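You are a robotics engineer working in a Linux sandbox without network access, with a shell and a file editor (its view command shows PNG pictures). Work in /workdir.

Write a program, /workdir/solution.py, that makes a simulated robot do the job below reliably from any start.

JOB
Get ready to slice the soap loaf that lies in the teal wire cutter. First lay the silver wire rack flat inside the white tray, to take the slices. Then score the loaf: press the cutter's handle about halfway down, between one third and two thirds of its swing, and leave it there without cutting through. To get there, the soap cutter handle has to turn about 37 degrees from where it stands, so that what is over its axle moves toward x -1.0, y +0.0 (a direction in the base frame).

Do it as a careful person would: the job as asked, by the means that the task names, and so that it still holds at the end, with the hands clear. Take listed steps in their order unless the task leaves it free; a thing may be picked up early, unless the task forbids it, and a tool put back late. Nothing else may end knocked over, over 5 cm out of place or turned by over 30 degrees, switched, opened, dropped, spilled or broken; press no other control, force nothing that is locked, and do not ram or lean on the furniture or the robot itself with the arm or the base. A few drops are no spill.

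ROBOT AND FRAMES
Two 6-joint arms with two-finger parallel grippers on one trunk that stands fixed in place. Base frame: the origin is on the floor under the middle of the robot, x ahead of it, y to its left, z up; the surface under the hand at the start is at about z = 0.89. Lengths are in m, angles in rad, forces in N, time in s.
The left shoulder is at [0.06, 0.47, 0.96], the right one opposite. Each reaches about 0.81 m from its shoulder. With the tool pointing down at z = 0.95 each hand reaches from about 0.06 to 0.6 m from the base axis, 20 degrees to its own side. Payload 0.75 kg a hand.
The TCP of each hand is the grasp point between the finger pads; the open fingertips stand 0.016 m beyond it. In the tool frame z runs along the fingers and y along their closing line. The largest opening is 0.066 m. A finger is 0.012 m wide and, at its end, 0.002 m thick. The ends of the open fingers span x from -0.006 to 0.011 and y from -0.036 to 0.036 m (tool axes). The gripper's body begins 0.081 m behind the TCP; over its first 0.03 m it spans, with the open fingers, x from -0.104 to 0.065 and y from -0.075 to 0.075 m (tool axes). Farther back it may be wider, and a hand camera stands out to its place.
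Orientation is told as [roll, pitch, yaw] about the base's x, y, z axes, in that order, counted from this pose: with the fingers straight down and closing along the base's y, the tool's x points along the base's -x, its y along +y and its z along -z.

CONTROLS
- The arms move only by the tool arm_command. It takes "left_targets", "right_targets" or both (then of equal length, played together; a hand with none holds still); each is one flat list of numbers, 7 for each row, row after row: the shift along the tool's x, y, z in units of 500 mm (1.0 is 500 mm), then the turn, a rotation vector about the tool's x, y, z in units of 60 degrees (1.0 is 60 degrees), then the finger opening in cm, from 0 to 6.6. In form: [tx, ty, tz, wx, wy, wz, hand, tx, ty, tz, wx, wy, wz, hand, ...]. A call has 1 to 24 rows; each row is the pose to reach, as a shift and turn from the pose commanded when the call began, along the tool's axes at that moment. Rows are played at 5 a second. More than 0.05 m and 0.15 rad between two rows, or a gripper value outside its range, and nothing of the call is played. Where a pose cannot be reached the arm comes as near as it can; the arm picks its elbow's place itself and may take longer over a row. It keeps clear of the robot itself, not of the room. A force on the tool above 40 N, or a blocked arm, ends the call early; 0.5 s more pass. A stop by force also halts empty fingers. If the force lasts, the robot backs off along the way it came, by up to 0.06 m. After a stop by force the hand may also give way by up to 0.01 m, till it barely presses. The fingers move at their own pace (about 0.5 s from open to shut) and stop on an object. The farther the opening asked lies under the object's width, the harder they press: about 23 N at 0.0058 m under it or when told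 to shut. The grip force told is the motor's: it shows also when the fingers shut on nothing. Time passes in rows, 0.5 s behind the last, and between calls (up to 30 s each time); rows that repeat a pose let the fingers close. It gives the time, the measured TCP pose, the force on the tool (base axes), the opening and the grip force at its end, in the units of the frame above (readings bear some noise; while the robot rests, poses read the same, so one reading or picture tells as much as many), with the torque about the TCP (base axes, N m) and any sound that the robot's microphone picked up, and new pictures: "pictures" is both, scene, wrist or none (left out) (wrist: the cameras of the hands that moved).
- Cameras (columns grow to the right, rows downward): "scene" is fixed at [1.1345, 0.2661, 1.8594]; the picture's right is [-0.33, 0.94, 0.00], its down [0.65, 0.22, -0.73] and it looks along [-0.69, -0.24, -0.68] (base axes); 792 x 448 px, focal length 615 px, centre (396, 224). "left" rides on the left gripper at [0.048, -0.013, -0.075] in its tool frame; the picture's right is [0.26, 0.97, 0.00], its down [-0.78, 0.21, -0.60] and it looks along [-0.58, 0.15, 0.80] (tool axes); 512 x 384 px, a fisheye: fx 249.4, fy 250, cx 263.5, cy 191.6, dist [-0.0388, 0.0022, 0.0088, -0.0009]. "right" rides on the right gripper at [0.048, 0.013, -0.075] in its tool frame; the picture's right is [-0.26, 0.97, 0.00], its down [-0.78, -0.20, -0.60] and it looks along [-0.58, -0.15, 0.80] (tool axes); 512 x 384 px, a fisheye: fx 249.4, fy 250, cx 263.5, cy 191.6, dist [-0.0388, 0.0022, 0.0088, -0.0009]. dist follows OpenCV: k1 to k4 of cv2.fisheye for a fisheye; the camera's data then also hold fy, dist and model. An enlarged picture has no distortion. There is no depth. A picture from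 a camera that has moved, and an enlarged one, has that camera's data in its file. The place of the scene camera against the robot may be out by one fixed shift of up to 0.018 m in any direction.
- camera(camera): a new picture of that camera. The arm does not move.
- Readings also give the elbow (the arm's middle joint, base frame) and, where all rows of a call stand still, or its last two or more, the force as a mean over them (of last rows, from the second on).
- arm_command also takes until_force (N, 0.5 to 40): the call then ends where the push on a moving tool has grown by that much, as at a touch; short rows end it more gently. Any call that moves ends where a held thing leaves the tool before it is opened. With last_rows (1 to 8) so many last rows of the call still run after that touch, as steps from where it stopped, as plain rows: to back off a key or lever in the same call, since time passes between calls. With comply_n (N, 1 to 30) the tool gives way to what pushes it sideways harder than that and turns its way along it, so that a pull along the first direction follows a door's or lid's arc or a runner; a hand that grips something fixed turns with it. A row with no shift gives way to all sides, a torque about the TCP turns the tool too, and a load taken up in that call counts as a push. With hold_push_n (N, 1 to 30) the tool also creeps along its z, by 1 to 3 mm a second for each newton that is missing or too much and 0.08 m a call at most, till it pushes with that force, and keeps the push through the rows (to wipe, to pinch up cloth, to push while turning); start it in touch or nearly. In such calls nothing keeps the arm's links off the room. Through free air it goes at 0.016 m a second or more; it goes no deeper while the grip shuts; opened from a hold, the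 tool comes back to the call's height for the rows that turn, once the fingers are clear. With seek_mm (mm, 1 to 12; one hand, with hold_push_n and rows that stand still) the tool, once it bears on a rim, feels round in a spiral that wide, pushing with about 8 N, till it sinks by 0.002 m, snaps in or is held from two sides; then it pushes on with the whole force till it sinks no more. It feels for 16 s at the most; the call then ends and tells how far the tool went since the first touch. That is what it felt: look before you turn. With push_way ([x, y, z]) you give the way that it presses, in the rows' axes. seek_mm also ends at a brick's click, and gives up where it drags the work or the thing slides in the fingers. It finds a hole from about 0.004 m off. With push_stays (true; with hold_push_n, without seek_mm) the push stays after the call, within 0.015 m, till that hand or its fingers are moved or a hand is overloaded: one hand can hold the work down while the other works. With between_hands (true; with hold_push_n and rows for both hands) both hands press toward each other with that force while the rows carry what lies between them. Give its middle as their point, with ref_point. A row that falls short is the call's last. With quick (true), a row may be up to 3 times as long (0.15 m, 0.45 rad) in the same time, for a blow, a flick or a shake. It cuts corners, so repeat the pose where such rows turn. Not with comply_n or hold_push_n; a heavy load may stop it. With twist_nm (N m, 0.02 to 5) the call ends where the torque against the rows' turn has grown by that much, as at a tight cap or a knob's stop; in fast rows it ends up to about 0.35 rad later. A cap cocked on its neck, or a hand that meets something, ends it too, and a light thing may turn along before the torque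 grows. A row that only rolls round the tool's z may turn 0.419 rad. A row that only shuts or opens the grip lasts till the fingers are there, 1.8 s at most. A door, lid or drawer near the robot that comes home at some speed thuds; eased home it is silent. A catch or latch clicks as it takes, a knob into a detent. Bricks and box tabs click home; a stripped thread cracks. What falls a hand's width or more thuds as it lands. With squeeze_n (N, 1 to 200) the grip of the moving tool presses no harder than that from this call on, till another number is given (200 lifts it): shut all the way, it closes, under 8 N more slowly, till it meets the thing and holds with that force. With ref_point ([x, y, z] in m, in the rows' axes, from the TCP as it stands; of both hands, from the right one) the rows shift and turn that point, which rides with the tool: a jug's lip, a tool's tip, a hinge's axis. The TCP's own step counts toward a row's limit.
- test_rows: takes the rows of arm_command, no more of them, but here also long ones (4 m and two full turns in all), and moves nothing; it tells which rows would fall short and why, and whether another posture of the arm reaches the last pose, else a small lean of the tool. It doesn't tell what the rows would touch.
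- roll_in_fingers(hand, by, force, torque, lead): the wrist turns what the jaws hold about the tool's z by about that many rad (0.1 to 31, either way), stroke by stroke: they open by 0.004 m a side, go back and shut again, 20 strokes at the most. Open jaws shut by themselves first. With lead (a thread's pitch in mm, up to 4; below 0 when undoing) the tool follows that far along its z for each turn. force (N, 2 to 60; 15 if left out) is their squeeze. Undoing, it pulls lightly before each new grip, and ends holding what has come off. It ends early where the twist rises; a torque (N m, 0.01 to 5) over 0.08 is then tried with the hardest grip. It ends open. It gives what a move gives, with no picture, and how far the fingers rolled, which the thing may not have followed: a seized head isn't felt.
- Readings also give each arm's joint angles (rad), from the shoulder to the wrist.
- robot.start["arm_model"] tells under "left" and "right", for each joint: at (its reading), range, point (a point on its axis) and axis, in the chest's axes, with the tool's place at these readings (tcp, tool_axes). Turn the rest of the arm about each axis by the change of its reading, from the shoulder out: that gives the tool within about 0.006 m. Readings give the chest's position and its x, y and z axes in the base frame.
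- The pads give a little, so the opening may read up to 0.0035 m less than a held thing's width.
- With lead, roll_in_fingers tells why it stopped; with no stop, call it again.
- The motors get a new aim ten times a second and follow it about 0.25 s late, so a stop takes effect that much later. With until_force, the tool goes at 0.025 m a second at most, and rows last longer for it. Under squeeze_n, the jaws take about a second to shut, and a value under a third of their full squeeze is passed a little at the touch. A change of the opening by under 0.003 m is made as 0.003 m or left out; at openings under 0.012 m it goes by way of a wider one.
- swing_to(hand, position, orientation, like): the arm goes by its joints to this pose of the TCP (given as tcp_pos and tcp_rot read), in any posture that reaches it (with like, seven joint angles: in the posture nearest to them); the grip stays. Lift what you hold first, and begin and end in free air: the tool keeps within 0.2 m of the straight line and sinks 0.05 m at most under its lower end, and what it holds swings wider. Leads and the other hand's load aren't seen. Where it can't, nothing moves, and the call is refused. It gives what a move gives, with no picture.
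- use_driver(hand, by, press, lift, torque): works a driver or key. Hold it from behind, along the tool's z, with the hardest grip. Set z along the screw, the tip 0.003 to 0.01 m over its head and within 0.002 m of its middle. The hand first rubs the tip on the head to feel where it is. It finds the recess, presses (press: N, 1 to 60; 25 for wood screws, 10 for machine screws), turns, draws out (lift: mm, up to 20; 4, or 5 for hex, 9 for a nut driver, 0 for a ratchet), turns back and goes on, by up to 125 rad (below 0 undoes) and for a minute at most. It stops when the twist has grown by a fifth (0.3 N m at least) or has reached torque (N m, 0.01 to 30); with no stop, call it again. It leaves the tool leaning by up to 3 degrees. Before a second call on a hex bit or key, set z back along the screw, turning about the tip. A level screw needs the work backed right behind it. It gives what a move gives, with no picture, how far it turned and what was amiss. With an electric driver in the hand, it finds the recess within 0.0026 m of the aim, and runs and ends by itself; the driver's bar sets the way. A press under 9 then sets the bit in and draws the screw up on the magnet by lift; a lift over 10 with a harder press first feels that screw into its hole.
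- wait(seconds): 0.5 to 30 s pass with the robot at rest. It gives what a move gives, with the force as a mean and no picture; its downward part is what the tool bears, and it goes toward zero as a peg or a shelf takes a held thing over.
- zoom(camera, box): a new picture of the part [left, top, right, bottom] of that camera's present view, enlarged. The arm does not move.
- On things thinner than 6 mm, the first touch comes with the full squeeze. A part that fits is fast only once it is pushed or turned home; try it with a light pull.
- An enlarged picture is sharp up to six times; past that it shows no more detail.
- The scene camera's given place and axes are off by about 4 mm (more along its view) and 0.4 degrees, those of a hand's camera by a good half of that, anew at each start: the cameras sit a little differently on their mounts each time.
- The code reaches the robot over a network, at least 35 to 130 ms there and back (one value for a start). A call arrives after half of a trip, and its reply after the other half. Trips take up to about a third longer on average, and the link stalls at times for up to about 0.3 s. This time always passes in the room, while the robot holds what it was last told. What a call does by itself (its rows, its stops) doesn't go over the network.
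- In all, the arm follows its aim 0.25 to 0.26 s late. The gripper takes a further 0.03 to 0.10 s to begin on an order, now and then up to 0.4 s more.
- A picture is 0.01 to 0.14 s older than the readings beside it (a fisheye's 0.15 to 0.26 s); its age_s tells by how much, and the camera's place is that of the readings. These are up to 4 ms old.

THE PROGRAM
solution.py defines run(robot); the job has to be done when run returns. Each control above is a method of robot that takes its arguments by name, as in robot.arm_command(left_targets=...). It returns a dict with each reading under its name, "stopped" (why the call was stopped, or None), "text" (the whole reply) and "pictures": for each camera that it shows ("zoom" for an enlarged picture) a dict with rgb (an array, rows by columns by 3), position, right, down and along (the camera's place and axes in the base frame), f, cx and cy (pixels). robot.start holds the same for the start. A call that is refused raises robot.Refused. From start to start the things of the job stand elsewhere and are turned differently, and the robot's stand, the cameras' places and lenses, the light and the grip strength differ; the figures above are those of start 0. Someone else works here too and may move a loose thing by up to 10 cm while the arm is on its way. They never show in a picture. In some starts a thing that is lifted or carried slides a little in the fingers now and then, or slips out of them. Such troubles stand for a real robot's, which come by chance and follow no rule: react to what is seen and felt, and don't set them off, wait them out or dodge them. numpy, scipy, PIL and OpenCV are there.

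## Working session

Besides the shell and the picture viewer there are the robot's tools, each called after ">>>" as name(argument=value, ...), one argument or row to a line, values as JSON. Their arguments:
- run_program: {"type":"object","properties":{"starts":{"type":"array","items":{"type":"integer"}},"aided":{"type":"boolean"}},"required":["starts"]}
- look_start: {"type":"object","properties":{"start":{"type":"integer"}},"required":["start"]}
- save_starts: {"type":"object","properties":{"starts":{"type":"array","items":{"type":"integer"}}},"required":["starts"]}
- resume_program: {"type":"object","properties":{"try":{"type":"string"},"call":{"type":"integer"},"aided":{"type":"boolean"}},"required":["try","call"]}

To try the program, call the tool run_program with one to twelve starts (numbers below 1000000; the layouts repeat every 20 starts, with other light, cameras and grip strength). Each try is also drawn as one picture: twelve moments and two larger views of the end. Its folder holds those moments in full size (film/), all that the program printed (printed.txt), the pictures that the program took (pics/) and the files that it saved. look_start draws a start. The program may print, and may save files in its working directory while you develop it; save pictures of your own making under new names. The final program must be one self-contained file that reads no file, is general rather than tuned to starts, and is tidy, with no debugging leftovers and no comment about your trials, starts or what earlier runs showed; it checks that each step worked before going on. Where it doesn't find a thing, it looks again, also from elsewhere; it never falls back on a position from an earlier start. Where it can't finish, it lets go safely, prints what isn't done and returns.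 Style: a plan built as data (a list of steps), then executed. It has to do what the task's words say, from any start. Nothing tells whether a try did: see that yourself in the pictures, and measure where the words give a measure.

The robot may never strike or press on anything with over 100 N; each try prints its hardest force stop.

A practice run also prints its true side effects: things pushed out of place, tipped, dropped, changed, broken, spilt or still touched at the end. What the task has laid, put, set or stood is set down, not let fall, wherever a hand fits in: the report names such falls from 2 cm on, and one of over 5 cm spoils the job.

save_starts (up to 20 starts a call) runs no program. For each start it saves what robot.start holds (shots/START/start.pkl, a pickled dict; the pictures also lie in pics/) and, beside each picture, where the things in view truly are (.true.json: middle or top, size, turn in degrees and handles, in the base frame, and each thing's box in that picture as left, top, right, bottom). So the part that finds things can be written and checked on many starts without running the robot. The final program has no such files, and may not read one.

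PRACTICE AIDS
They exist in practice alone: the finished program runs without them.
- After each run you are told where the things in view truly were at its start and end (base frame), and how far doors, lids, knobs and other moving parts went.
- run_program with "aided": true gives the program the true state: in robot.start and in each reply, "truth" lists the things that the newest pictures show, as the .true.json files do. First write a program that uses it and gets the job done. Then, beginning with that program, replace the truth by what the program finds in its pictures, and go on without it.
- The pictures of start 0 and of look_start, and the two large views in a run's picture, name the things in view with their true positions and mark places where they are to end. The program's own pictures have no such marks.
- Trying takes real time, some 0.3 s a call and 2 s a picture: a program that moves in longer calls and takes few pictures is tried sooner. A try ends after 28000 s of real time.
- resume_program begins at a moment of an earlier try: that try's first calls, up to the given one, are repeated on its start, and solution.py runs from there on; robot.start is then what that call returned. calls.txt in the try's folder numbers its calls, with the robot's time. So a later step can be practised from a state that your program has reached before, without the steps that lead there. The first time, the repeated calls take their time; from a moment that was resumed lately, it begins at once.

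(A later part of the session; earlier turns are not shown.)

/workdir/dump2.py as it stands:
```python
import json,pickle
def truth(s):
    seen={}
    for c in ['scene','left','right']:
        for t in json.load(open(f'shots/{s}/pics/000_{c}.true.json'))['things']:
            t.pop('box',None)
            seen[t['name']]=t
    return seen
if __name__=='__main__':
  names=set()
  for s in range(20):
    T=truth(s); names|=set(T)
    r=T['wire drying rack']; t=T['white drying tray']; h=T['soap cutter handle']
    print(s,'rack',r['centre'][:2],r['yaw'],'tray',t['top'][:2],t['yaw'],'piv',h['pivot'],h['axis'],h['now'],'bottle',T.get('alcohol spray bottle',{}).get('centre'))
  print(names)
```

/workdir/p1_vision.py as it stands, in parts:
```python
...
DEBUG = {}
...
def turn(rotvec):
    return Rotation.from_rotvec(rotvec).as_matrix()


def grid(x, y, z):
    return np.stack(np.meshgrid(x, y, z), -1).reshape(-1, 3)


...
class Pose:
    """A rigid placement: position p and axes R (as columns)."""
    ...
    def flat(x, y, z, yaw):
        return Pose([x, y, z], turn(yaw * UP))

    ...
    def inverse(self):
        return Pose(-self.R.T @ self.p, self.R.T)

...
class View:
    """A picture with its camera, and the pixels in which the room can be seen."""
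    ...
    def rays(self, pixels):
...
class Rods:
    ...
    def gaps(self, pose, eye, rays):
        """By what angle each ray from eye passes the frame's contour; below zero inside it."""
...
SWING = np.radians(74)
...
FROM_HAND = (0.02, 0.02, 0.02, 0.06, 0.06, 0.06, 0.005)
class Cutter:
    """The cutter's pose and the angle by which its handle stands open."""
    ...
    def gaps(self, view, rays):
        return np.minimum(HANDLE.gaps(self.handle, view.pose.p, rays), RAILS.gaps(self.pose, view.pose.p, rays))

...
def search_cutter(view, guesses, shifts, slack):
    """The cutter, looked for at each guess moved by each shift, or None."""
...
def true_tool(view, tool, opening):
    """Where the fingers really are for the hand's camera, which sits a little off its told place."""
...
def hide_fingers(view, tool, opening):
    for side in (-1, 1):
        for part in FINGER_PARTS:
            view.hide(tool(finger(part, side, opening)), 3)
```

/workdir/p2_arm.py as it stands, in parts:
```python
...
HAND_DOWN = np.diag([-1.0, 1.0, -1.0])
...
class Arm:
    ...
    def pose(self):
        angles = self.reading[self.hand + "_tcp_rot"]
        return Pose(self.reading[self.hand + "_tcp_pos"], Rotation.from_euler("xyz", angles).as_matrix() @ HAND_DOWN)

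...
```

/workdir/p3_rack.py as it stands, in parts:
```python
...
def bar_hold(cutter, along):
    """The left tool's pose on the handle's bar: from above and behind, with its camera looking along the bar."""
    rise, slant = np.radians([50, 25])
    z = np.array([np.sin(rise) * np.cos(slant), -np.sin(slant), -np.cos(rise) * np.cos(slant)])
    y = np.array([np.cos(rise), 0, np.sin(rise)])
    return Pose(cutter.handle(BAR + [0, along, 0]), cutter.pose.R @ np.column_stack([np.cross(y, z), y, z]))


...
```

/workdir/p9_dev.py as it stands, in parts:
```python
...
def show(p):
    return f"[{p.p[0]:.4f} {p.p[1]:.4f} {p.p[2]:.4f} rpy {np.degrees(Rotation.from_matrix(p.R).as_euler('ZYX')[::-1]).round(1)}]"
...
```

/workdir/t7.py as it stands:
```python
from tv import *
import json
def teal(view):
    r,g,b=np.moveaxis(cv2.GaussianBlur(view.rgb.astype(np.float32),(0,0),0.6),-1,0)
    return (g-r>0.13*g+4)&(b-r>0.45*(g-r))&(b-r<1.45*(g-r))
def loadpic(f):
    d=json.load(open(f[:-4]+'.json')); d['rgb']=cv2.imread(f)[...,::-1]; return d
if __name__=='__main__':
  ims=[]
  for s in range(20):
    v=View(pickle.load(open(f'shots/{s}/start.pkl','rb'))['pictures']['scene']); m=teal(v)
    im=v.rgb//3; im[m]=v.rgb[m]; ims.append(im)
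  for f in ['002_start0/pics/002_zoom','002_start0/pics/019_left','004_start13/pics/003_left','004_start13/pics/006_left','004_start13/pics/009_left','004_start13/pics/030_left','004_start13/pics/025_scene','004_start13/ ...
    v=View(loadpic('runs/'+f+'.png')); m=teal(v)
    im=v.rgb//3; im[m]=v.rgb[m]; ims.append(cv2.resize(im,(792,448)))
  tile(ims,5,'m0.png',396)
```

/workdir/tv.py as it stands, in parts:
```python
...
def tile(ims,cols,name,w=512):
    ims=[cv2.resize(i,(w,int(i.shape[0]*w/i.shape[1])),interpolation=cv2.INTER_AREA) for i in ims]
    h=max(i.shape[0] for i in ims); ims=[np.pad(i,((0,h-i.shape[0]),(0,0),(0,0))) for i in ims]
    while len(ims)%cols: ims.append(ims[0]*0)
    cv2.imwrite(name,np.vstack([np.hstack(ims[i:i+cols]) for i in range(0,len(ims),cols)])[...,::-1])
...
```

```bash
cd /workdir && sed -n '/== move_rack/,$p' runs/010_start11/log.txt | tail -95 | cut -c1-175
```

```text
  r t=68.1 aim [ 0.64  -0.172  0.96 ] off [  1.   1. -25.] [-1.  2. -0.] d=0.569 F=[30. 18.  2.] w=0.0015 
  r t=69.5 aim [ 0.615 -0.185  0.983] off [  1.   2. -26.] [-2.  2. -0.] d=0.548 F=[26. 15.  2.] w=0.0015 
  r t=70.8 aim [ 0.591 -0.199  0.983] off [  0.   1. -23.] [-1.  2.  0.] d=0.523 F=[23. 12.  1.] w=0.0015 
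   hold [0.5927 -0.1998 0.9487 rpy [  -5.    -1.5 -152.7]] (20.6, 21, 0.0, 0)
   slid [ 0.3 -0.6  0.4] [-2.9  0.1  2.9] 0.0015
  r t=72.8 aim [ 0.566 -0.199  0.981] off [  1.   0. -22.] [-1.  2.  0.] d=0.503 F=[22. 11.  1.] w=0.0015 
  r t=74.3 aim [ 0.541 -0.199  0.98 ] off [  2.  -1. -20.] [-1.  2.  0.] d=0.486 F=[21.  9.  0.] w=0.0015 
  r t=75.6 aim [ 0.516 -0.199  0.978] off [  3.  -0. -17.] [-1.  1.  0.] d=0.470 F=[18. 10. -2.] w=0.0015 
   hold [0.5212 -0.2003 0.9496 rpy [  -1.7   -0.4 -125.3]] (20.8, 21, 0.0, 0)
   slid [-0.2  0.4 -0.3] [-0.2 -0.1 -0.7] 0.0015
  r t=77.6 aim [ 0.492 -0.199  0.975] off [  2.   0. -17.] [-1.  1.  0.] d=0.457 F=[14.  7. -3.] w=0.0015 
  r t=79.0 aim [ 0.467 -0.2    0.974] off [  2.  -0. -15.] [-1.  1.  0.] d=0.447 F=[17.  9. -3.] w=0.0015 
  r t=80.3 aim [ 0.443 -0.2    0.972] off [  3.  -1. -13.] [-1.  1. -0.] d=0.437 F=[16.  9. -2.] w=0.0015 
   hold [0.4478 -0.2006 0.9426 rpy [  -0.2    0.9 -100.1]] (22.4, 23, 0.0, 0)
   slid [2.7 0.2 4.4] [ 1.6 -1.  -1.3] 0.0015
  r t=82.8 aim [ 0.42  -0.2    0.976] off [  4.  -2. -12.] [-1.  1. -0.] d=0.431 F=[-6. -1. -2.] w=0.0 stopped in row 3 (right hand): the held thing left the tool; the command
TROUBLE the right arm was stopped: stopped in row 3 (right hand): the held thing left the tool; the commanded pose is now the measured one
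  r t=84.2 aim [ 0.424 -0.202  0.964] off [ 0. -0. -0.] [-0.  0. -0.] d=0.432 F=[-6. -3. -3.] w=0.0099 
  r t=86.0 aim [ 0.423 -0.228  1.017] off [ -0.   1. -11.] [-0.  1. -0.] d=0.447 F=[ -2.  -0. -11.] w=0.0099 
  r t=91.3 aim [ 0.329 -0.388  1.183] off [ 2.  0. -0.] [ 0.  0. -0.] d=0.509 F=[12.  5. 11.] w=0.0099 
  r t=92.7 aim [ 0.3   -0.47   1.193] off [ 1. -3. -1.] [ 1. -0. -0.] d=0.496 F=[12.  2. 10.] w=0.0099 
cutter [0.5905 0.1958 0.9266 rpy [0.  0.  0.6]] 74.7 (0.61, 0.81)
tray [0.3889 -0.2019 0.9110 rpy [ 0.   0.  92.1]] [0.3891 -0.2000 0.9110 rpy [ 0.  -0.  90.9]] ([9.8, 5.6, 3.9, 14.7], 0.94)
rack in scene [0.4217 -0.2059 0.9143 rpy [  0.8   1.3 -93.4]] (113.5, 118, 18.6, 22) beyond rim -0.018
cutter [0.5906 0.1959 0.9268 rpy [0.1 0.  0.6]] 74.7 (0.63, 0.82)
== reach_handle
  l t=100.8 aim [0.515 0.301 1.245] off [-2. -1. -2.] [0. 1. 0.] d=0.518 F=[-10.   1.  -7.] w=0.0659 
bar [0.601  0.2651 1.1618] (0.64, 0.95) miss [13.2 -3.8 73.7]
  l t=103.5 aim [0.568 0.283 1.195] off [-0.  3. -2.] [0. 1. 0.] d=0.520 F=[-12.   4.  -6.] w=0.0659 
bar [0.6017 0.2396 1.1626] (0.6, 0.93) miss [-27.8   0.7  11.3]
  l t=105.8 aim [0.568 0.253 1.196] off [-1.  2. -4.] [1. 1. 0.] d=0.527 F=[-14.   6.  -8.] w=0.0659 
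bar [0.5959 0.2493 1.1524] (0.39, 0.69) miss [ 11.  -10.   -3.1]
  l t=108.0 aim [0.563 0.264 1.187] off [  6.  -5. -15.] [1. 2. 0.] d=0.515 F=[18. -7.  9.] w=0.0659 
bar [0.6097 0.2522 1.1491] (0.33, 0.62) miss [ 8.2 11.5 -4.1]
  l t=109.9 aim [0.57  0.273 1.196] off [  2.  -3. -11.] [1. 1. 0.] d=0.524 F=[ -9.   1. -10.] w=0.0659 
bar [0.5986 0.2657 1.1539] (0.3, 0.62) miss [  8.8  -4.5 -10.3]
  l t=112.4 aim [0.598 0.265 1.168] off [-2. -2. -4.] [ 0.  1. -0.] d=0.528 F=[-14.   3.  -8.] w=0.05 
== grip_handle
TROUBLE the hand's camera does not see the handle
  l t=113.9 aim [0.596 0.263 1.168] off [ 0.  0. -4.] [ 0.  1. -0.] d=0.527 F=[-7.  3. -2.] w=0.05 
  l t=115.3 aim [0.596 0.263 1.168] off [ 0.  0. -3.] [ 0.  1. -0.] d=0.527 F=[-12.   4.  -7.] w=0.056 
  l t=117.8 aim [0.533 0.3   1.232] off [  8.  -3. -13.] [ 0.  2. -0.] d=0.519 F=[12. -5.  4.] w=0.056 
  l t=121.6 aim [0.3   0.47  1.193] off [ 4. -1. -1.] [-0.  0. -0.] d=0.496 F=[11. -1.  9.] w=0.056 
cutter [0.5907 0.1960 0.9270 rpy [0.1 0.  0.6]] 74.8 (0.6, 0.81)
== reach_handle
  l t=126.5 aim [0.516 0.301 1.245] off [-3. -1. -4.] [ 0.  1. -0.] d=0.518 F=[-12.   2. -10.] w=0.0659 
bar [0.6005 0.2576 1.1596] (0.61, 0.95) miss [ 7.5 -2.9 77.3]
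  l t=129.5 aim [0.57  0.276 1.195] off [-1.  3. -4.] [0. 1. 0.] d=0.522 F=[-13.   6.  -8.] w=0.0659 
bar [0.61   0.2637 1.1458] (0.3, 0.6) miss [ 7.4 -5.7 12.2]
  l t=131.6 aim [0.577 0.278 1.182] off [-1. -1.  3.] [-0. -0. -0.] d=0.518 F=[ 2. -1.  7.] w=0.0659 
bar [0.5959 0.2767 1.1556] (0.29, 0.61) miss [ 10.6  -6.9 -18. ]
  l t=133.8 aim [0.563 0.295 1.184] off [  6.  -3. -14.] [0. 1. 0.] d=0.506 F=[16. -5.  5.] w=0.0659 
bar [0.6154 0.2656 1.1487] (0.34, 0.62) miss [-7.2 16.5  6.5]
  l t=135.9 aim [0.576 0.286 1.194] off [-0.  3. -3.] [0. 0. 0.] d=0.524 F=[-14.   5. -11.] w=0.0659 
bar [0.5964 0.2537 1.1503] (0.33, 0.6) miss [-17.8 -16.2   3.4]
TROUBLE the fingers do not line up with the handle
  l t=137.5 aim [0.576 0.288 1.195] off [-1. -1. -4.] [0. 0. 0.] d=0.524 F=[-13.   1. -10.] w=0.0659 
  l t=139.1 aim [0.576 0.288 1.195] off [-1. -1. -4.] [ 0.  0. -0.] d=0.524 F=[-5.  0. -1.] w=0.056 
  l t=141.6 aim [0.513 0.326 1.26 ] off [  7.  -2. -16.] [ 0.  2. -0.] d=0.525 F=[ 1. -0. -8.] w=0.056 
  l t=145.4 aim [0.3   0.47  1.193] off [ 4. -2. -1.] [ 0.  1. -0.] d=0.496 F=[12. -2. 10.] w=0.056 
cutter [0.5908 0.1958 0.9272 rpy [0.  0.  0.6]] 74.7 (0.61, 0.81)
== reach_handle
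  l t=150.4 aim [0.515 0.301 1.245] off [-2. -1. -3.] [0. 1. 0.] d=0.518 F=[-12.   2. -10.] w=0.0659 
bar [0.6003 0.2643 1.161 ] (0.59, 0.95) miss [12.8 -3.5 74.5]
  l t=153.3 aim [0.569 0.282 1.195] off [-1.  2. -3.] [0. 1. 0.] d=0.520 F=[-13.   4.  -7.] w=0.0659 
bar [0.61   0.2547 1.1449] (0.29, 0.56) miss [-4.8 -5.8 19.8]
  l t=155.5 aim [0.577 0.269 1.18 ] off [-1.  2. -2.] [0. 1. 0.] d=0.519 F=[-10.   5.  -4.] w=0.0659 
bar [0.5975 0.2853 1.1571] (0.32, 0.62) miss [ 21.7  -0.9 -28.1]
  l t=157.8 aim [0.564 0.301 1.19 ] off [  7.  -2. -13.] [ 1.  1. -0.] d=0.510 F=[17. -6.  6.] w=0.0659 
bar [0.6004 0.2428 1.1621] (0.62, 0.86) miss [-40.8   9.7   3.2]
  l t=160.1 aim [0.56  0.262 1.207] off [ 0.  1. -1.] [0. 0. 0.] d=0.526 F=[-14.   6. -12.] w=0.0659 
bar [0.6024 0.2713 1.1488] (0.35, 0.69) miss [ 32.4 -14.2  11. ]
TROUBLE the fingers do not line up with the handle
  l t=161.6 aim [0.56  0.263 1.21 ] off [-1. -0. -1.] [ 0.  0. -0.] d=0.528 F=[-15.   5. -12.] w=0.0659 
  l t=163.2 aim [0.56  0.263 1.21 ] off [-1. -1. -1.] [ 0.  0. -0.] d=0.528 F=[-9.  2. -6.] w=0.056 
  l t=165.7 aim [0.497 0.301 1.274] off [  8.  -3. -14.] [ 0.  2. -0.] d=0.530 F=[-0. -2. -9.] w=0.056 
  l t=169.5 aim [0.3   0.47  1.193] off [ 6. -0. -0.] [-0.  0. -0.] d=0.496 F=[11. -2.  9.] w=0.056 
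cutter [0.5907 0.1960 0.9271 rpy [ 0.1 -0.   0.6]] 74.8 (0.61, 0.82)
== reach_handle
  l t=174.3 aim [0.516 0.301 1.245] off [-2.  1. -3.] [0. 1. 0.] d=0.518 F=[-12.   2.  -9.] w=0.0659 
bar [0.6034 0.2695 1.1563] (0.45, 0.88) miss [17.7 -5.8 76.9]
  l t=177.2 aim [0.571 0.286 1.191] off [-1.  2.  1.] [0. 0. 0.] d=0.518 F=[-4.  0.  1.] w=0.0659 
bar [0.5939 0.2507 1.1506] (0.34, 0.65) miss [-19.  -14.9   6.9]
  l t=179.3 aim [0.56  0.266 1.18 ] off [ 3.  0. -8.] [0. 1. 0.] d=0.508 F=[10. -1.  6.] w=0.0659 
bar [0.6201 0.2458 1.1467] (0.31, 0.67) miss [ 2.3 19.4 13.1]
  l t=181.5 aim [0.583 0.262 1.186] off [-1. -2. -3.] [ 0.  0. -0.] d=0.529 F=[-16.   4. -12.] w=0.0659 
bar [0.6008 0.2789 1.154 ] (0.32, 0.63) miss [ 26.8  -8.5 -26.1]
  l t=183.8 aim [0.568 0.297 1.188] off [  7.  -3. -14.] [0. 1. 0.] d=0.512 F=[17. -6.  7.] w=0.0659 
bar [0.6105 0.2478 1.1461] (0.33, 0.59) miss [-27.6   3.8  11.7]
TROUBLE the fingers do not line up with the handle
  l t=185.5 aim [0.574 0.295 1.179] off [ 2.  0. -3.] [0. 1. 0.] d=0.511 F=[ 8. -1.  6.] w=0.0659 
  l t=186.9 aim [0.574 0.295 1.179] off [ 2.  0. -4.] [0. 1. 0.] d=0.511 F=[ 7. -2.  7.] w=0.056 
  l t=189.4 aim [0.512 0.332 1.243] off [  6.  -3. -16.] [0. 2. 0.] d=0.510 F=[-0. -3. -8.] w=0.056 
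  l t=193.2 aim [0.3   0.47  1.193] off [ 5. -1. -2.] [-0.  0. -0.] d=0.496 F=[11. -2.  8.] w=0.056 
cutter [0.5907 0.1958 0.9270 rpy [0.  0.  0.6]] 74.7 (0.63, 0.82)
```

```bash
cd /workdir && sed -n '1,125p' runs/010_start0/log.txt | grep -v "^rack \[" | cut -c1-150
```

```text
cutter [0.6054 0.1477 0.9231 rpy [-0.  -0.   0.5]] 75.8 (0.51, 0.77)
tray [0.4050 -0.2472 0.9110 rpy [ 0.   0.  90.4]] [0.4070 -0.2443 0.9110 rpy [ 0.  -0.  90.4]] ([9.7, 4.9, 13.5, 14.9], 0.94)
rack in scene [0.6608 -0.2692 0.9103 rpy [  1.9   1.3 -99.2]] (114.7, 118, 19.9, 22) beyond rim 0.214
== reach_over_rack
plan (True, -1, 0, -15, 12, 1, 0.052, 0.155) [0.4070 -0.2443 0.9145 rpy [ 0.   0.  90.4]]
  r t=10.8 aim [ 0.435 -0.25   1.073] off [-4. -1. -2.] [-1.  0.  0.] d=0.471 F=[-14.  -7.  -7.] w=0.066 
  r t=13.3 aim [ 0.627 -0.29   1.025] off [-1. -1. -2.] [-0.  0.  0.] d=0.586 F=[-32.  -8. -11.] w=0.066 
plan (True, -1, 0, -12, 12, 1, 0.059, 0.149) [0.4070 -0.2443 0.9145 rpy [ 0.   0.  90.4]]
  r t=16.3 aim [ 0.637 -0.279  1.001] off [-0. -2. -2.] [-0.  1. -0.] d=0.586 F=[-30. -10.  -8.] w=0.066 
plan (True, -1, 0, -12, 12, 1, 0.059, 0.149) [0.4070 -0.2443 0.9145 rpy [ 0.   0.  90.4]]
== enter_rack
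  r t=19.9 aim [ 0.645 -0.275  0.95 ] off [ 2. -2.  4.] [-0. -0. -0.] d=0.577 F=[6. 2. 7.] w=0.0126 
   miss [-2.6 -6.  29.9] lean [ 12.  12. -73.]
  r t=23.2 aim [ 0.643 -0.275  0.936] off [ 1. -2. -9.] [-1.  1. -0.] d=0.571 F=[19.  5.  5.] w=0.0126 
   miss [2.4 3.1 5.3] lean [ 11.  12. -73.]
  r t=26.0 aim [ 0.647 -0.272  0.932] off [-1. -3. -2.] [-0.  0. -0.] d=0.575 F=[-31.  -9.  -5.] w=0.0126 
   miss [-0.4 -0.3  7.1] lean [ 12.  12. -73.]
  r t=29.0 aim [ 0.649 -0.271  0.925] off [-2. -2. -2.] [-0.  1. -0.] d=0.575 F=[-24.  -7.  -2.] w=0.0126 
   miss [-0.7  0.5  0.1] lean [ 11.  12. -74.]
== pinch_rack
  r t=32.2 aim [ 0.649 -0.271  0.925] off [-1. -2. -2.] [-0.  0. -0.] d=0.575 F=[-12.  -4.   0.] w=0.0017 
   hold [0.6490 -0.2793 0.9156 rpy [  3.7  -0.8 -97.3]] (22.7, 23, 1.0, 1)
   slid [-17.4   1.7  -5.3] [ 0.  -1.4 -0.6] 0.0017
pinched 0.0017 22.7 [0.0065 0.0001 0.0092 rpy [168.1  13.1 179.2]] [6.5 0.1 9.2]
== match_frames
tray now [0.4063 -0.2445 0.9110 rpy [ 0.  -0.  90.4]] ([8.7, 4.3, 10.3, 15.0], 0.95)
offset [-0.0097  0.0045  0.0056] [0.6612 -0.2694 0.9105 rpy [  0.    0.  -98.7]] (82.3, 118, 12.6, 22)
== move_rack
  r t=36.1 aim [ 0.628 -0.279  0.96 ] off [1. 1. 0.] [-0. -0.  0.] d=0.602 F=[-27.  -7.  -6.] w=0.0017 
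   hold [0.6293 -0.2666 0.9500 rpy [  4.    1.  -97.3]] (21.9, 22, 0.0, 0)
   slid [-0.  -0.4  0.7] [-0.5  2.3  0.5] 0.0017
  r t=38.2 aim [ 0.611 -0.269  0.96 ] off [  4.  -0. -14.] [-0.  1. -0.] d=0.592 F=[3. 2. 5.] w=0.0017 stopped in row 3 (right hand): the force on the
TROUBLE the right arm was stopped: stopped in row 3 (right hand): the force on the tool passed its limit at 40 N (the readings are from after the stop
height 0.0208
  r t=39.5 aim [ 0.615 -0.269  0.925] off [-3. -1. -4.] [-0.  1. -0.] d=0.590 F=[29.  8. 14.] w=0.0017 
height -0.0042
  r t=40.7 aim [ 0.615 -0.269  0.918] off [-2. -1.  2.] [ 0.  1. -0.] d=0.588 F=[23.  6. 18.] w=0.0017 
height -0.0049
  r t=41.9 aim [ 0.615 -0.269  0.911] off [-1.  0.  8.] [ 0. -0. -0.] d=0.586 F=[24.  6. 20.] w=0.0017 
height -0.0058
  r t=43.0 aim [ 0.615 -0.269  0.904] off [-1.  1.  9.] [ 0. -0. -0.] d=0.584 F=[13.  3. 16.] w=0.0 
height -0.0117
  r t=44.0 aim [ 0.614 -0.268  0.913] off [-2. -1. -0.] [ 0.  0. -0.] d=0.586 F=[-22.  -6.   0.] w=0.0 
  r t=45.5 aim [ 0.614 -0.268  0.913] off [-2. -1. -4.] [ 0.  0. -0.] d=0.586 F=[26.  7. 13.] w=0.0085 
  r t=47.3 aim [ 0.609 -0.278  0.968] off [ -4.  -1. -18.] [-0.  2.  0.] d=0.595 F=[-23.  -5.  -9.] w=0.0099 
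  r t=52.7 aim [ 0.386 -0.265  1.164] off [  4.   5. -12.] [-1.  2. -0.] d=0.559 F=[20. 12. 16.] w=0.0099 
  r t=55.0 aim [ 0.3   -0.471  1.193] off [ 4.  1. -4.] [ 0.  1. -0.] d=0.496 F=[13. -0. 12.] w=0.0099 
cutter [0.6054 0.1474 0.9231 rpy [-0.1 -0.   0.4]] 75.8 (0.51, 0.74)
tray [0.4049 -0.2464 0.9110 rpy [ 0.   0.  90.3]] [0.4069 -0.2443 0.9110 rpy [ 0.  -0.  90.4]] ([9.6, 5.0, 13.4, 14.9], 0.97)
rack in scene [0.6181 -0.2679 0.9103 rpy [  1.3   1.4 -96.9]] (114.9, 118, 19.8, 22) beyond rim 0.166
== reach_over_rack
plan (True, -1, 0, -3, 6, -1, 0.08, 0.087) [0.3972 -0.2398 0.9201 rpy [ 0.   0.  90.4]]
  r t=66.0 aim [ 0.472 -0.254  1.061] off [-4. -0. -5.] [-1.  1. -0.] d=0.528 F=[-18.  -9. -10.] w=0.066 
  r t=68.0 aim [ 0.572 -0.274  1.035] off [-3.  1. -6.] [-1.  1. -0.] d=0.586 F=[-29. -10. -12.] w=0.066 
plan (True, -1, 0, -3, 6, -1, 0.08, 0.087) [0.3972 -0.2398 0.9201 rpy [ 0.   0.  90.4]]
  r t=71.1 aim [ 0.592 -0.271  1.002] off [-4. -0. -6.] [-0.  1. -0.] d=0.586 F=[-20.  -8.  -5.] w=0.066 
plan (True, -1, 0, -3, 6, -1, 0.08, 0.087) [0.3972 -0.2398 0.9201 rpy [ 0.   0.  90.4]]
== enter_rack
  r t=74.5 aim [ 0.607 -0.265  0.949] off [-2.  0. -1.] [0. 1. 0.] d=0.582 F=[6. 2. 7.] w=0.0126 
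   miss [-2.6  0.2 26. ] lean [ -3.  -5. -84.]
  r t=77.4 aim [ 0.609 -0.262  0.939] off [-2. -1. -1.] [0. 1. 0.] d=0.581 F=[5. 2. 6.] w=0.0126 
   miss [-2.2  0.8 15.8] lean [ -3.  -6. -83.]
  r t=80.4 aim [ 0.61  -0.259  0.923] off [-2. -1. -2.] [0. 1. 0.] d=0.579 F=[4. 1. 7.] w=0.0126 
   miss [-0.6  0.6 -0.1] lean [ -3.  -5. -84.]
== pinch_rack
  r t=83.2 aim [ 0.61  -0.259  0.923] off [-3. -1. -2.] [0. 1. 0.] d=0.579 F=[-5. -2.  5.] w=0.0017 
   hold [0.6091 -0.2684 0.9108 rpy [  3.   -0.1 -95.1]] (18.8, 19, 0.0, 0)
   slid [-0.1 -0.2 -1.3] [ 0.3  0.  -0.2] 0.0017
pinched 0.0017 22.8 [0.0058 -0.0000 0.0082 rpy [174.8   3.3  -0.2]] [ 5.8 -0.   8.2]
== match_frames
tray now [0.4063 -0.2477 0.9110 rpy [ 0.   0.  90.5]] ([3.2, 7.3, 6.6, 15.0], 0.83)
offset [-0.0104  0.0025  0.002 ] [0.6189 -0.2686 0.9105 rpy [  0.    0.  -96.3]] (82.8, 118, 12.3, 22)
== move_rack
  r t=86.8 aim [ 0.605 -0.262  0.958] off [ -6.  -1. -11.] [-1.  1. -0.] d=0.602 F=[-34. -11.  -9.] w=0.0017 
  r t=87.8 aim [ 0.602 -0.263  0.967] off [ -4.  -0. -12.] [-1.  1. -0.] d=0.602 F=[-29. -10. -10.] w=0.0017 
   hold [0.5983 -0.2715 0.9445 rpy [ -1.    0.1 -94.7]] (19.7, 20, 0.0, 0)
   slid [0.  0.2 0.1] [-2.8 -0.9 -0.2] 0.0017
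  r t=89.5 aim [ 0.579 -0.254  0.968] off [ -1.  -1. -25.] [-1.  3. -0.] d=0.583 F=[35. 14.  3.] w=0.0017 
  r t=90.9 aim [ 0.556 -0.245  0.981] off [ -1.  -1. -27.] [-1.  3. -0.] d=0.569 F=[31. 13.  4.] w=0.0017 
  r t=92.0 aim [ 0.533 -0.236  0.983] off [ -1.  -1. -25.] [-1.  3. -0.] d=0.552 F=[28. 13.  3.] w=0.0017 
   hold [0.5328 -0.2455 0.9486 rpy [ -0.   -2.2 -90. ]] (19.5, 20, 0.0, 0)
   slid [ 0.4 -0.2  0. ] [-0.1  0.8  0.4] 0.0017
  r t=93.8 aim [ 0.508 -0.236  0.981] off [ -1.  -1. -23.] [-1.  3. -0.] d=0.530 F=[24. 12.  2.] w=0.0017 
  r t=95.0 aim [ 0.483 -0.236  0.979] off [ -1.  -1. -20.] [-1.  3. -0.] d=0.509 F=[22. 11.  2.] w=0.0017 
  r t=96.1 aim [ 0.458 -0.236  0.977] off [ -1.  -1. -18.] [-1.  2. -0.] d=0.488 F=[20. 10.  1.] w=0.0017 
   hold [0.4576 -0.2466 0.9489 rpy [  0.8  -1.6 -90.2]] (19.9, 20, 0.0, 0)
   slid [ 0.7 -0.2 -0.2] [0.1 0.  0.4] 0.0017
  r t=97.9 aim [ 0.437 -0.236  0.974] off [ -1.  -2. -17.] [-1.  2. -0.] d=0.470 F=[18. 10.  1.] w=0.0017 
  r t=99.0 aim [ 0.416 -0.236  0.973] off [ -1.  -1. -15.] [-1.  2. -0.] d=0.455 F=[17. 11.  1.] w=0.0017 
  r t=100.2 aim [ 0.395 -0.236  0.971] off [ -1.  -1. -14.] [-1.  2.  0.] d=0.439 F=[16. 11.  1.] w=0.0017 
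   hold [0.3950 -0.2452 0.9474 rpy [  1.5  -1.4 -89.4]] (20.0, 20, 0.0, 0)
   slid [ 0.4  0.1 -0.2] [ 0.4 -0.1 -0.1] 0.0017
tray now [0.4063 -0.2450 0.9110 rpy [-0.  -0.  90.4]] ([9.6, 5.5, 13.4, 7.7], 0.75)
height 0.0325
  r t=103.3 aim [ 0.395 -0.236  0.925] off [-1.  0.  2.] [-0.  0.  0.] d=0.419 F=[3. 2. 6.] w=0.0017 
height 0.0014
  r t=104.5 aim [ 0.395 -0.236  0.918] off [-1.  0.  5.] [ 0. -0.  0.] d=0.416 F=[ 8.  5. 16.] w=0.0017 
height -0.002
  r t=105.7 aim [ 0.395 -0.236  0.911] off [-0.  1. 10.] [ 0. -1.  0.] d=0.413 F=[ 3.  2. 20.] w=0.0017 
height -0.0043
  r t=106.8 aim [ 0.395 -0.236  0.904] off [-0.  1.  9.] [ 0. -1. -0.] d=0.411 F=[ 2.  2. 18.] w=0.0 
height -0.0119
  r t=107.8 aim [ 0.395 -0.235  0.913] off [-3. -2. -0.] [-0.  0. -0.] d=0.415 F=[-7. -6.  2.] w=0.0 
  r t=109.3 aim [ 0.395 -0.235  0.913] off [-4. -2. -1.] [-0.  0. -0.] d=0.415 F=[-8. -6.  2.] w=0.0095 
  r t=111.1 aim [ 0.387 -0.24   0.972] off [ -5.  -3. -17.] [-2.  2.  0.] d=0.431 F=[ -1.  -0. -10.] w=0.0099 
  r t=116.5 aim [ 0.322 -0.42   1.186] off [ 5.  4. -6.] [-0.  1.  0.] d=0.503 F=[13.  3. 11.] w=0.0099 
  r t=117.6 aim [ 0.3   -0.471  1.193] off [ 5.  1. -4.] [ 0.  1. -0.] d=0.496 F=[14.  1. 12.] w=0.0099 
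cutter [0.6053 0.1475 0.9227 rpy [-0.  -0.   0.3]] 75.8 (0.53, 0.76)
tray [0.4051 -0.2464 0.9110 rpy [ 0.   0.  90.4]] [0.4070 -0.2442 0.9110 rpy [ 0.  -0.  90.4]] ([9.7, 5.1, 13.5, 14.9], 0.9)
rack in scene [0.4050 -0.2501 0.9142 rpy [  1.2   1.6 -92.3]] (109.7, 118, 16.4, 22) beyond rim -0.032
cutter [0.6057 0.1479 0.9233 rpy [-0.  -0.   0.3]] 75.7 (0.5, 0.74)
== reach_handle
  l t=126.4 aim [0.535 0.254 1.241] off [-2.  0. -2.] [0. 0. 0.] d=0.537 F=[-16.   6. -12.] w=0.066 
bar [0.6035 0.2092 1.1696] (0.56, 0.91) miss [ 3.1 -5.4 57.8]
```

```bash
cd /workdir && cat tv.py | head -30; ls runs/010_start11/pics | grep left.png | tr '\n' ' '; cat > t10.py <<'EOF'
from t7 import *
import sys,glob,time
def overlay(view,c):
    im=view.rgb.copy()
    h,w=im.shape[:2]
    v,u=np.indices((h//2,w//2)); rays=view.rays(np.c_[2*u.ravel(),2*v.ravel()].astype(float))
    m=(c.gaps(view,rays)<0).reshape(h//2,w//2).astype(np.uint8)
    m=cv2.resize(m,(w,h),interpolation=cv2.INTER_NEAREST)
    im[cv2.morphologyEx(m,cv2.MORPH_GRADIENT,np.ones((2,2)))>0]=(255,0,0)
    t=view.teal().astype(np.uint8)
    im[(cv2.morphologyEx(t,cv2.MORPH_GRADIENT,np.ones((2,2)))>0)&(view.clear>0)]=(255,255,0)
    return im
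if __name__=='__main__':
    d=sys.argv[1]; y0=float(sys.argv[2]); ims=[]
    st=View(loadpic(d+'/pics/000_left.png'))
    tool0=Pose([0.3,0.47,1.158],HAND_DOWN@turn([0,0.007,0]))
    c2t=st.pose.inverse()@true_tool(st,tool0,0.066)
    for f in sorted(glob.glob(d+'/pics/*_left.png'))[1:int(sys.argv[3])+1]:
        view=View(loadpic(f)); hide_fingers(view,view.pose@c2t,0.066)
        guess=Cutter(Pose.flat(0.6,y0,0.925,0),SWING); across=0.008*np.arange(-5,6); DEBUG['cutter']=None
        t=time.time()
        c=search_cutter(view,[guess],grid(across,[-0.02,0,0.02],across),FROM_HAND)
        print(f[-12:],DEBUG['cutter'],c and bar_hold(c,0.06).p.round(4),c and show(c.pose),round(time.time()-t,1))
        ims.append(overlay(view,c or guess))
    tile(ims,3,'m0.png',512)
EOF
python t10.py runs/010_start11 0.2 6
```

```text
from p1_vision import *
import pickle,time,glob,sys
from dump2 import truth
def draw(view,pose,O=RACK,sup=None,scale=1):
    im=view.rgb.copy(); im[view.clear==0]=im[view.clear==0]//2+np.array([60,0,0],'u1')
    if pose is not None:
      for i,p in enumerate(view.project(pose(O.points))):
        c=(0,255,0) if sup is None or sup[i]>0.4 else (255,0,0)
        for q in p[::6]: cv2.circle(im,tuple(np.clip(q*8,-1e5,1e5).astype(int).tolist()),8,c,-1,cv2.LINE_AA,3)
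    return im
def tile(ims,cols,name,w=512):
    ims=[cv2.resize(i,(w,int(i.shape[0]*w/i.shape[1])),interpolation=cv2.INTER_AREA) for i in ims]
    h=max(i.shape[0] for i in ims); ims=[np.pad(i,((0,h-i.shape[0]),(0,0),(0,0))) for i in ims]
    while len(ims)%cols: ims.append(ims[0]*0)
    cv2.imwrite(name,np.vstack([np.hstack(ims[i:i+cols]) for i in range(0,len(ims),cols)])[...,::-1])
def mount(s,h='right'):
    st=pickle.load(open(f'shots/{s}/start.pkl','rb'))
    return Pose(st[h+'_tcp_pos'],Rotation.from_euler('xyz',st[h+'_tcp_rot']).as_matrix()@np.diag([-1.,1,-1])).inverse()@View(st['pictures'][h]).pose
000_left.png 067_left.png 070_left.png 072_left.png 074_left.png 077_left.png 079_left.png 087_left.png 090_left.png 092_left.png 094_left.png 096_left.png 105_left.png 108_left.png 110_left.png 112_left.png 114_left.png 122_left.png 124_left.png 127_left.png 129_left.png 131_left.png Traceback (most recent call last):
  File "/workdir/t10.py", line 16, in <module>
    tool0=Pose([0.3,0.47,1.158],HAND_DOWN@turn([0,0.007,0]))
                                ^^^^^^^^^
NameError: name 'HAND_DOWN' is not defined
```

View /workdir/m0.png

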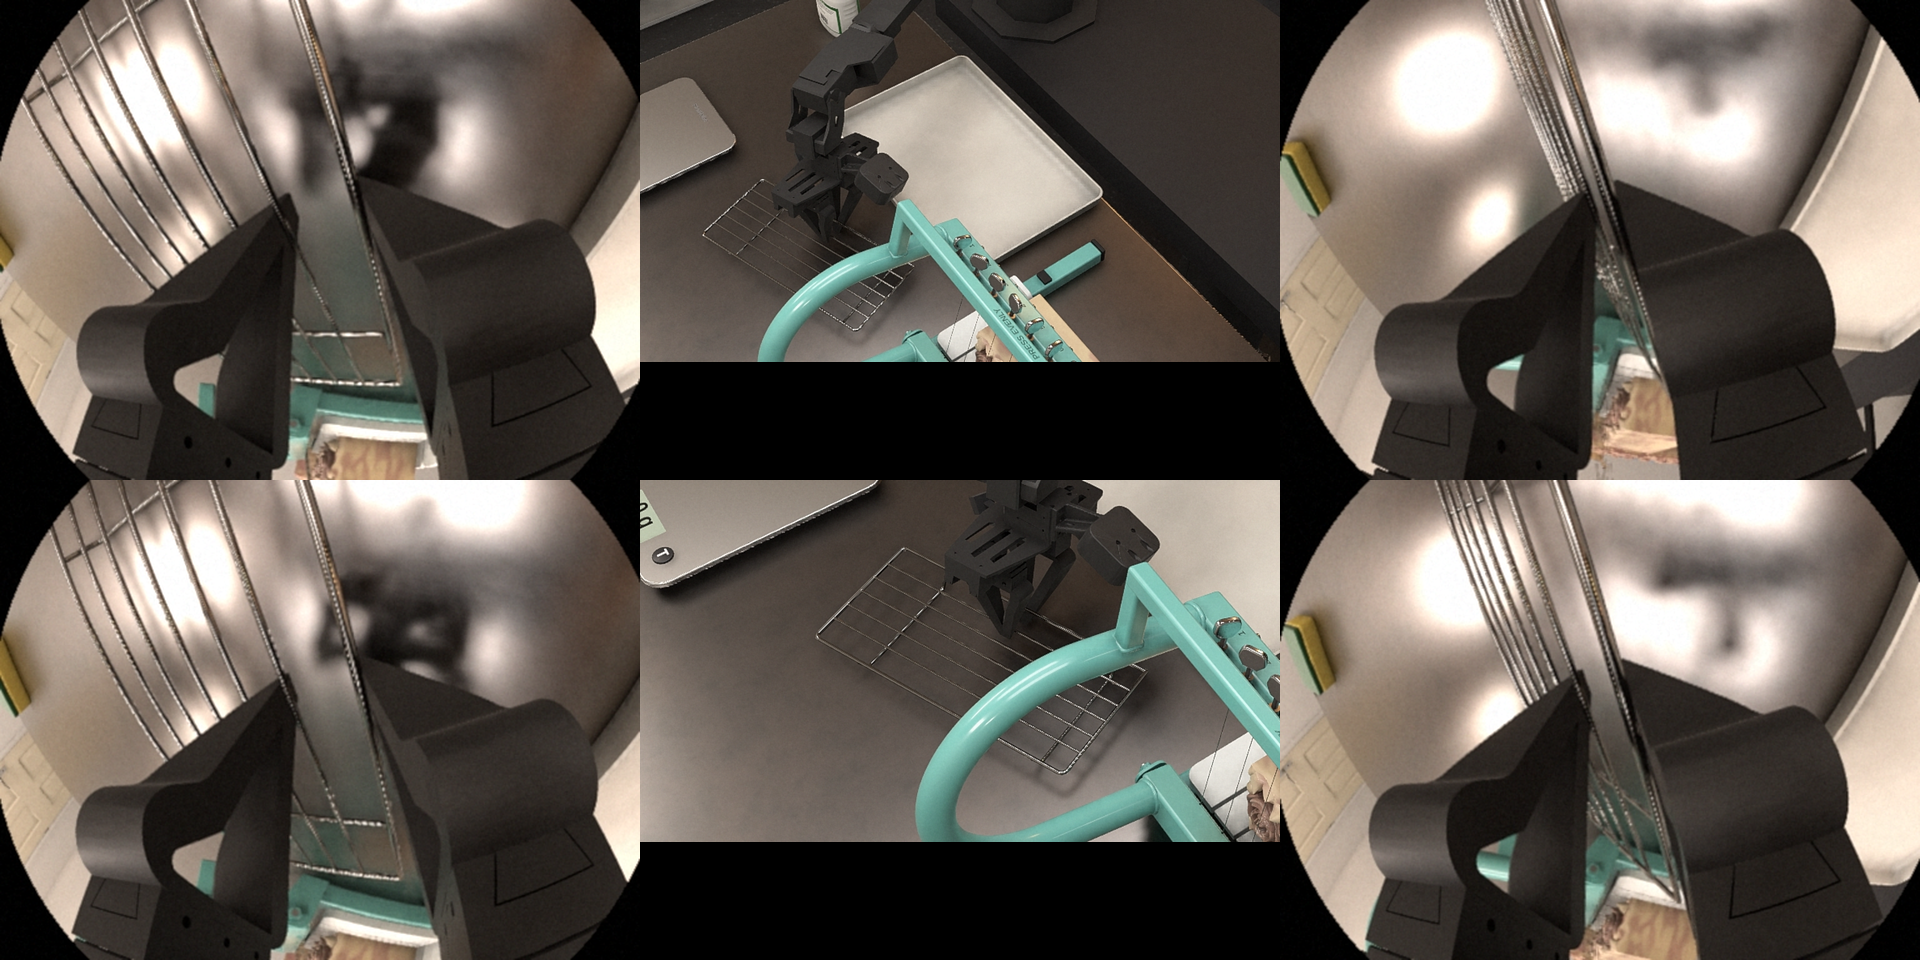

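```bash
cd /workdir && sed -i 's/^from t7 import \*/from t7 import *\nfrom solution import */' t10.py && python t10.py runs/010_start11 0.2 6
```

```text
067_left.png (0.6, 0.94) [0.6019 0.2592 1.1604] [0.5890 0.2251 0.9020 rpy [ 5.7  2.9 -1.7]] 0.5
070_left.png (0.59, 0.92) [0.6017 0.2385 1.1625] [0.5931 0.2082 0.9035 rpy [ 6.6  2.  -0.6]] 0.5
072_left.png (0.68, 0.95) [0.6026 0.2505 1.1679] [0.5959 0.2200 0.9089 rpy [ 6.5  1.6 -1.3]] 0.5
074_left.png (0.36, 0.7) [0.6173 0.2711 1.149 ] [0.5837 0.2126 0.8969 rpy [-0.   7.1 -2.8]] 0.5
077_left.png (0.34, 0.63) [0.5994 0.2587 1.1533] [0.6121 0.2071 0.8978 rpy [ 1.8 -2.4  1.2]] 0.5
079_left.png (0.51, 0.87) [0.6164 0.2193 1.1616] [0.6443 0.1820 0.9049 rpy [ 5.3 -6.2 -2.2]] 0.5
```

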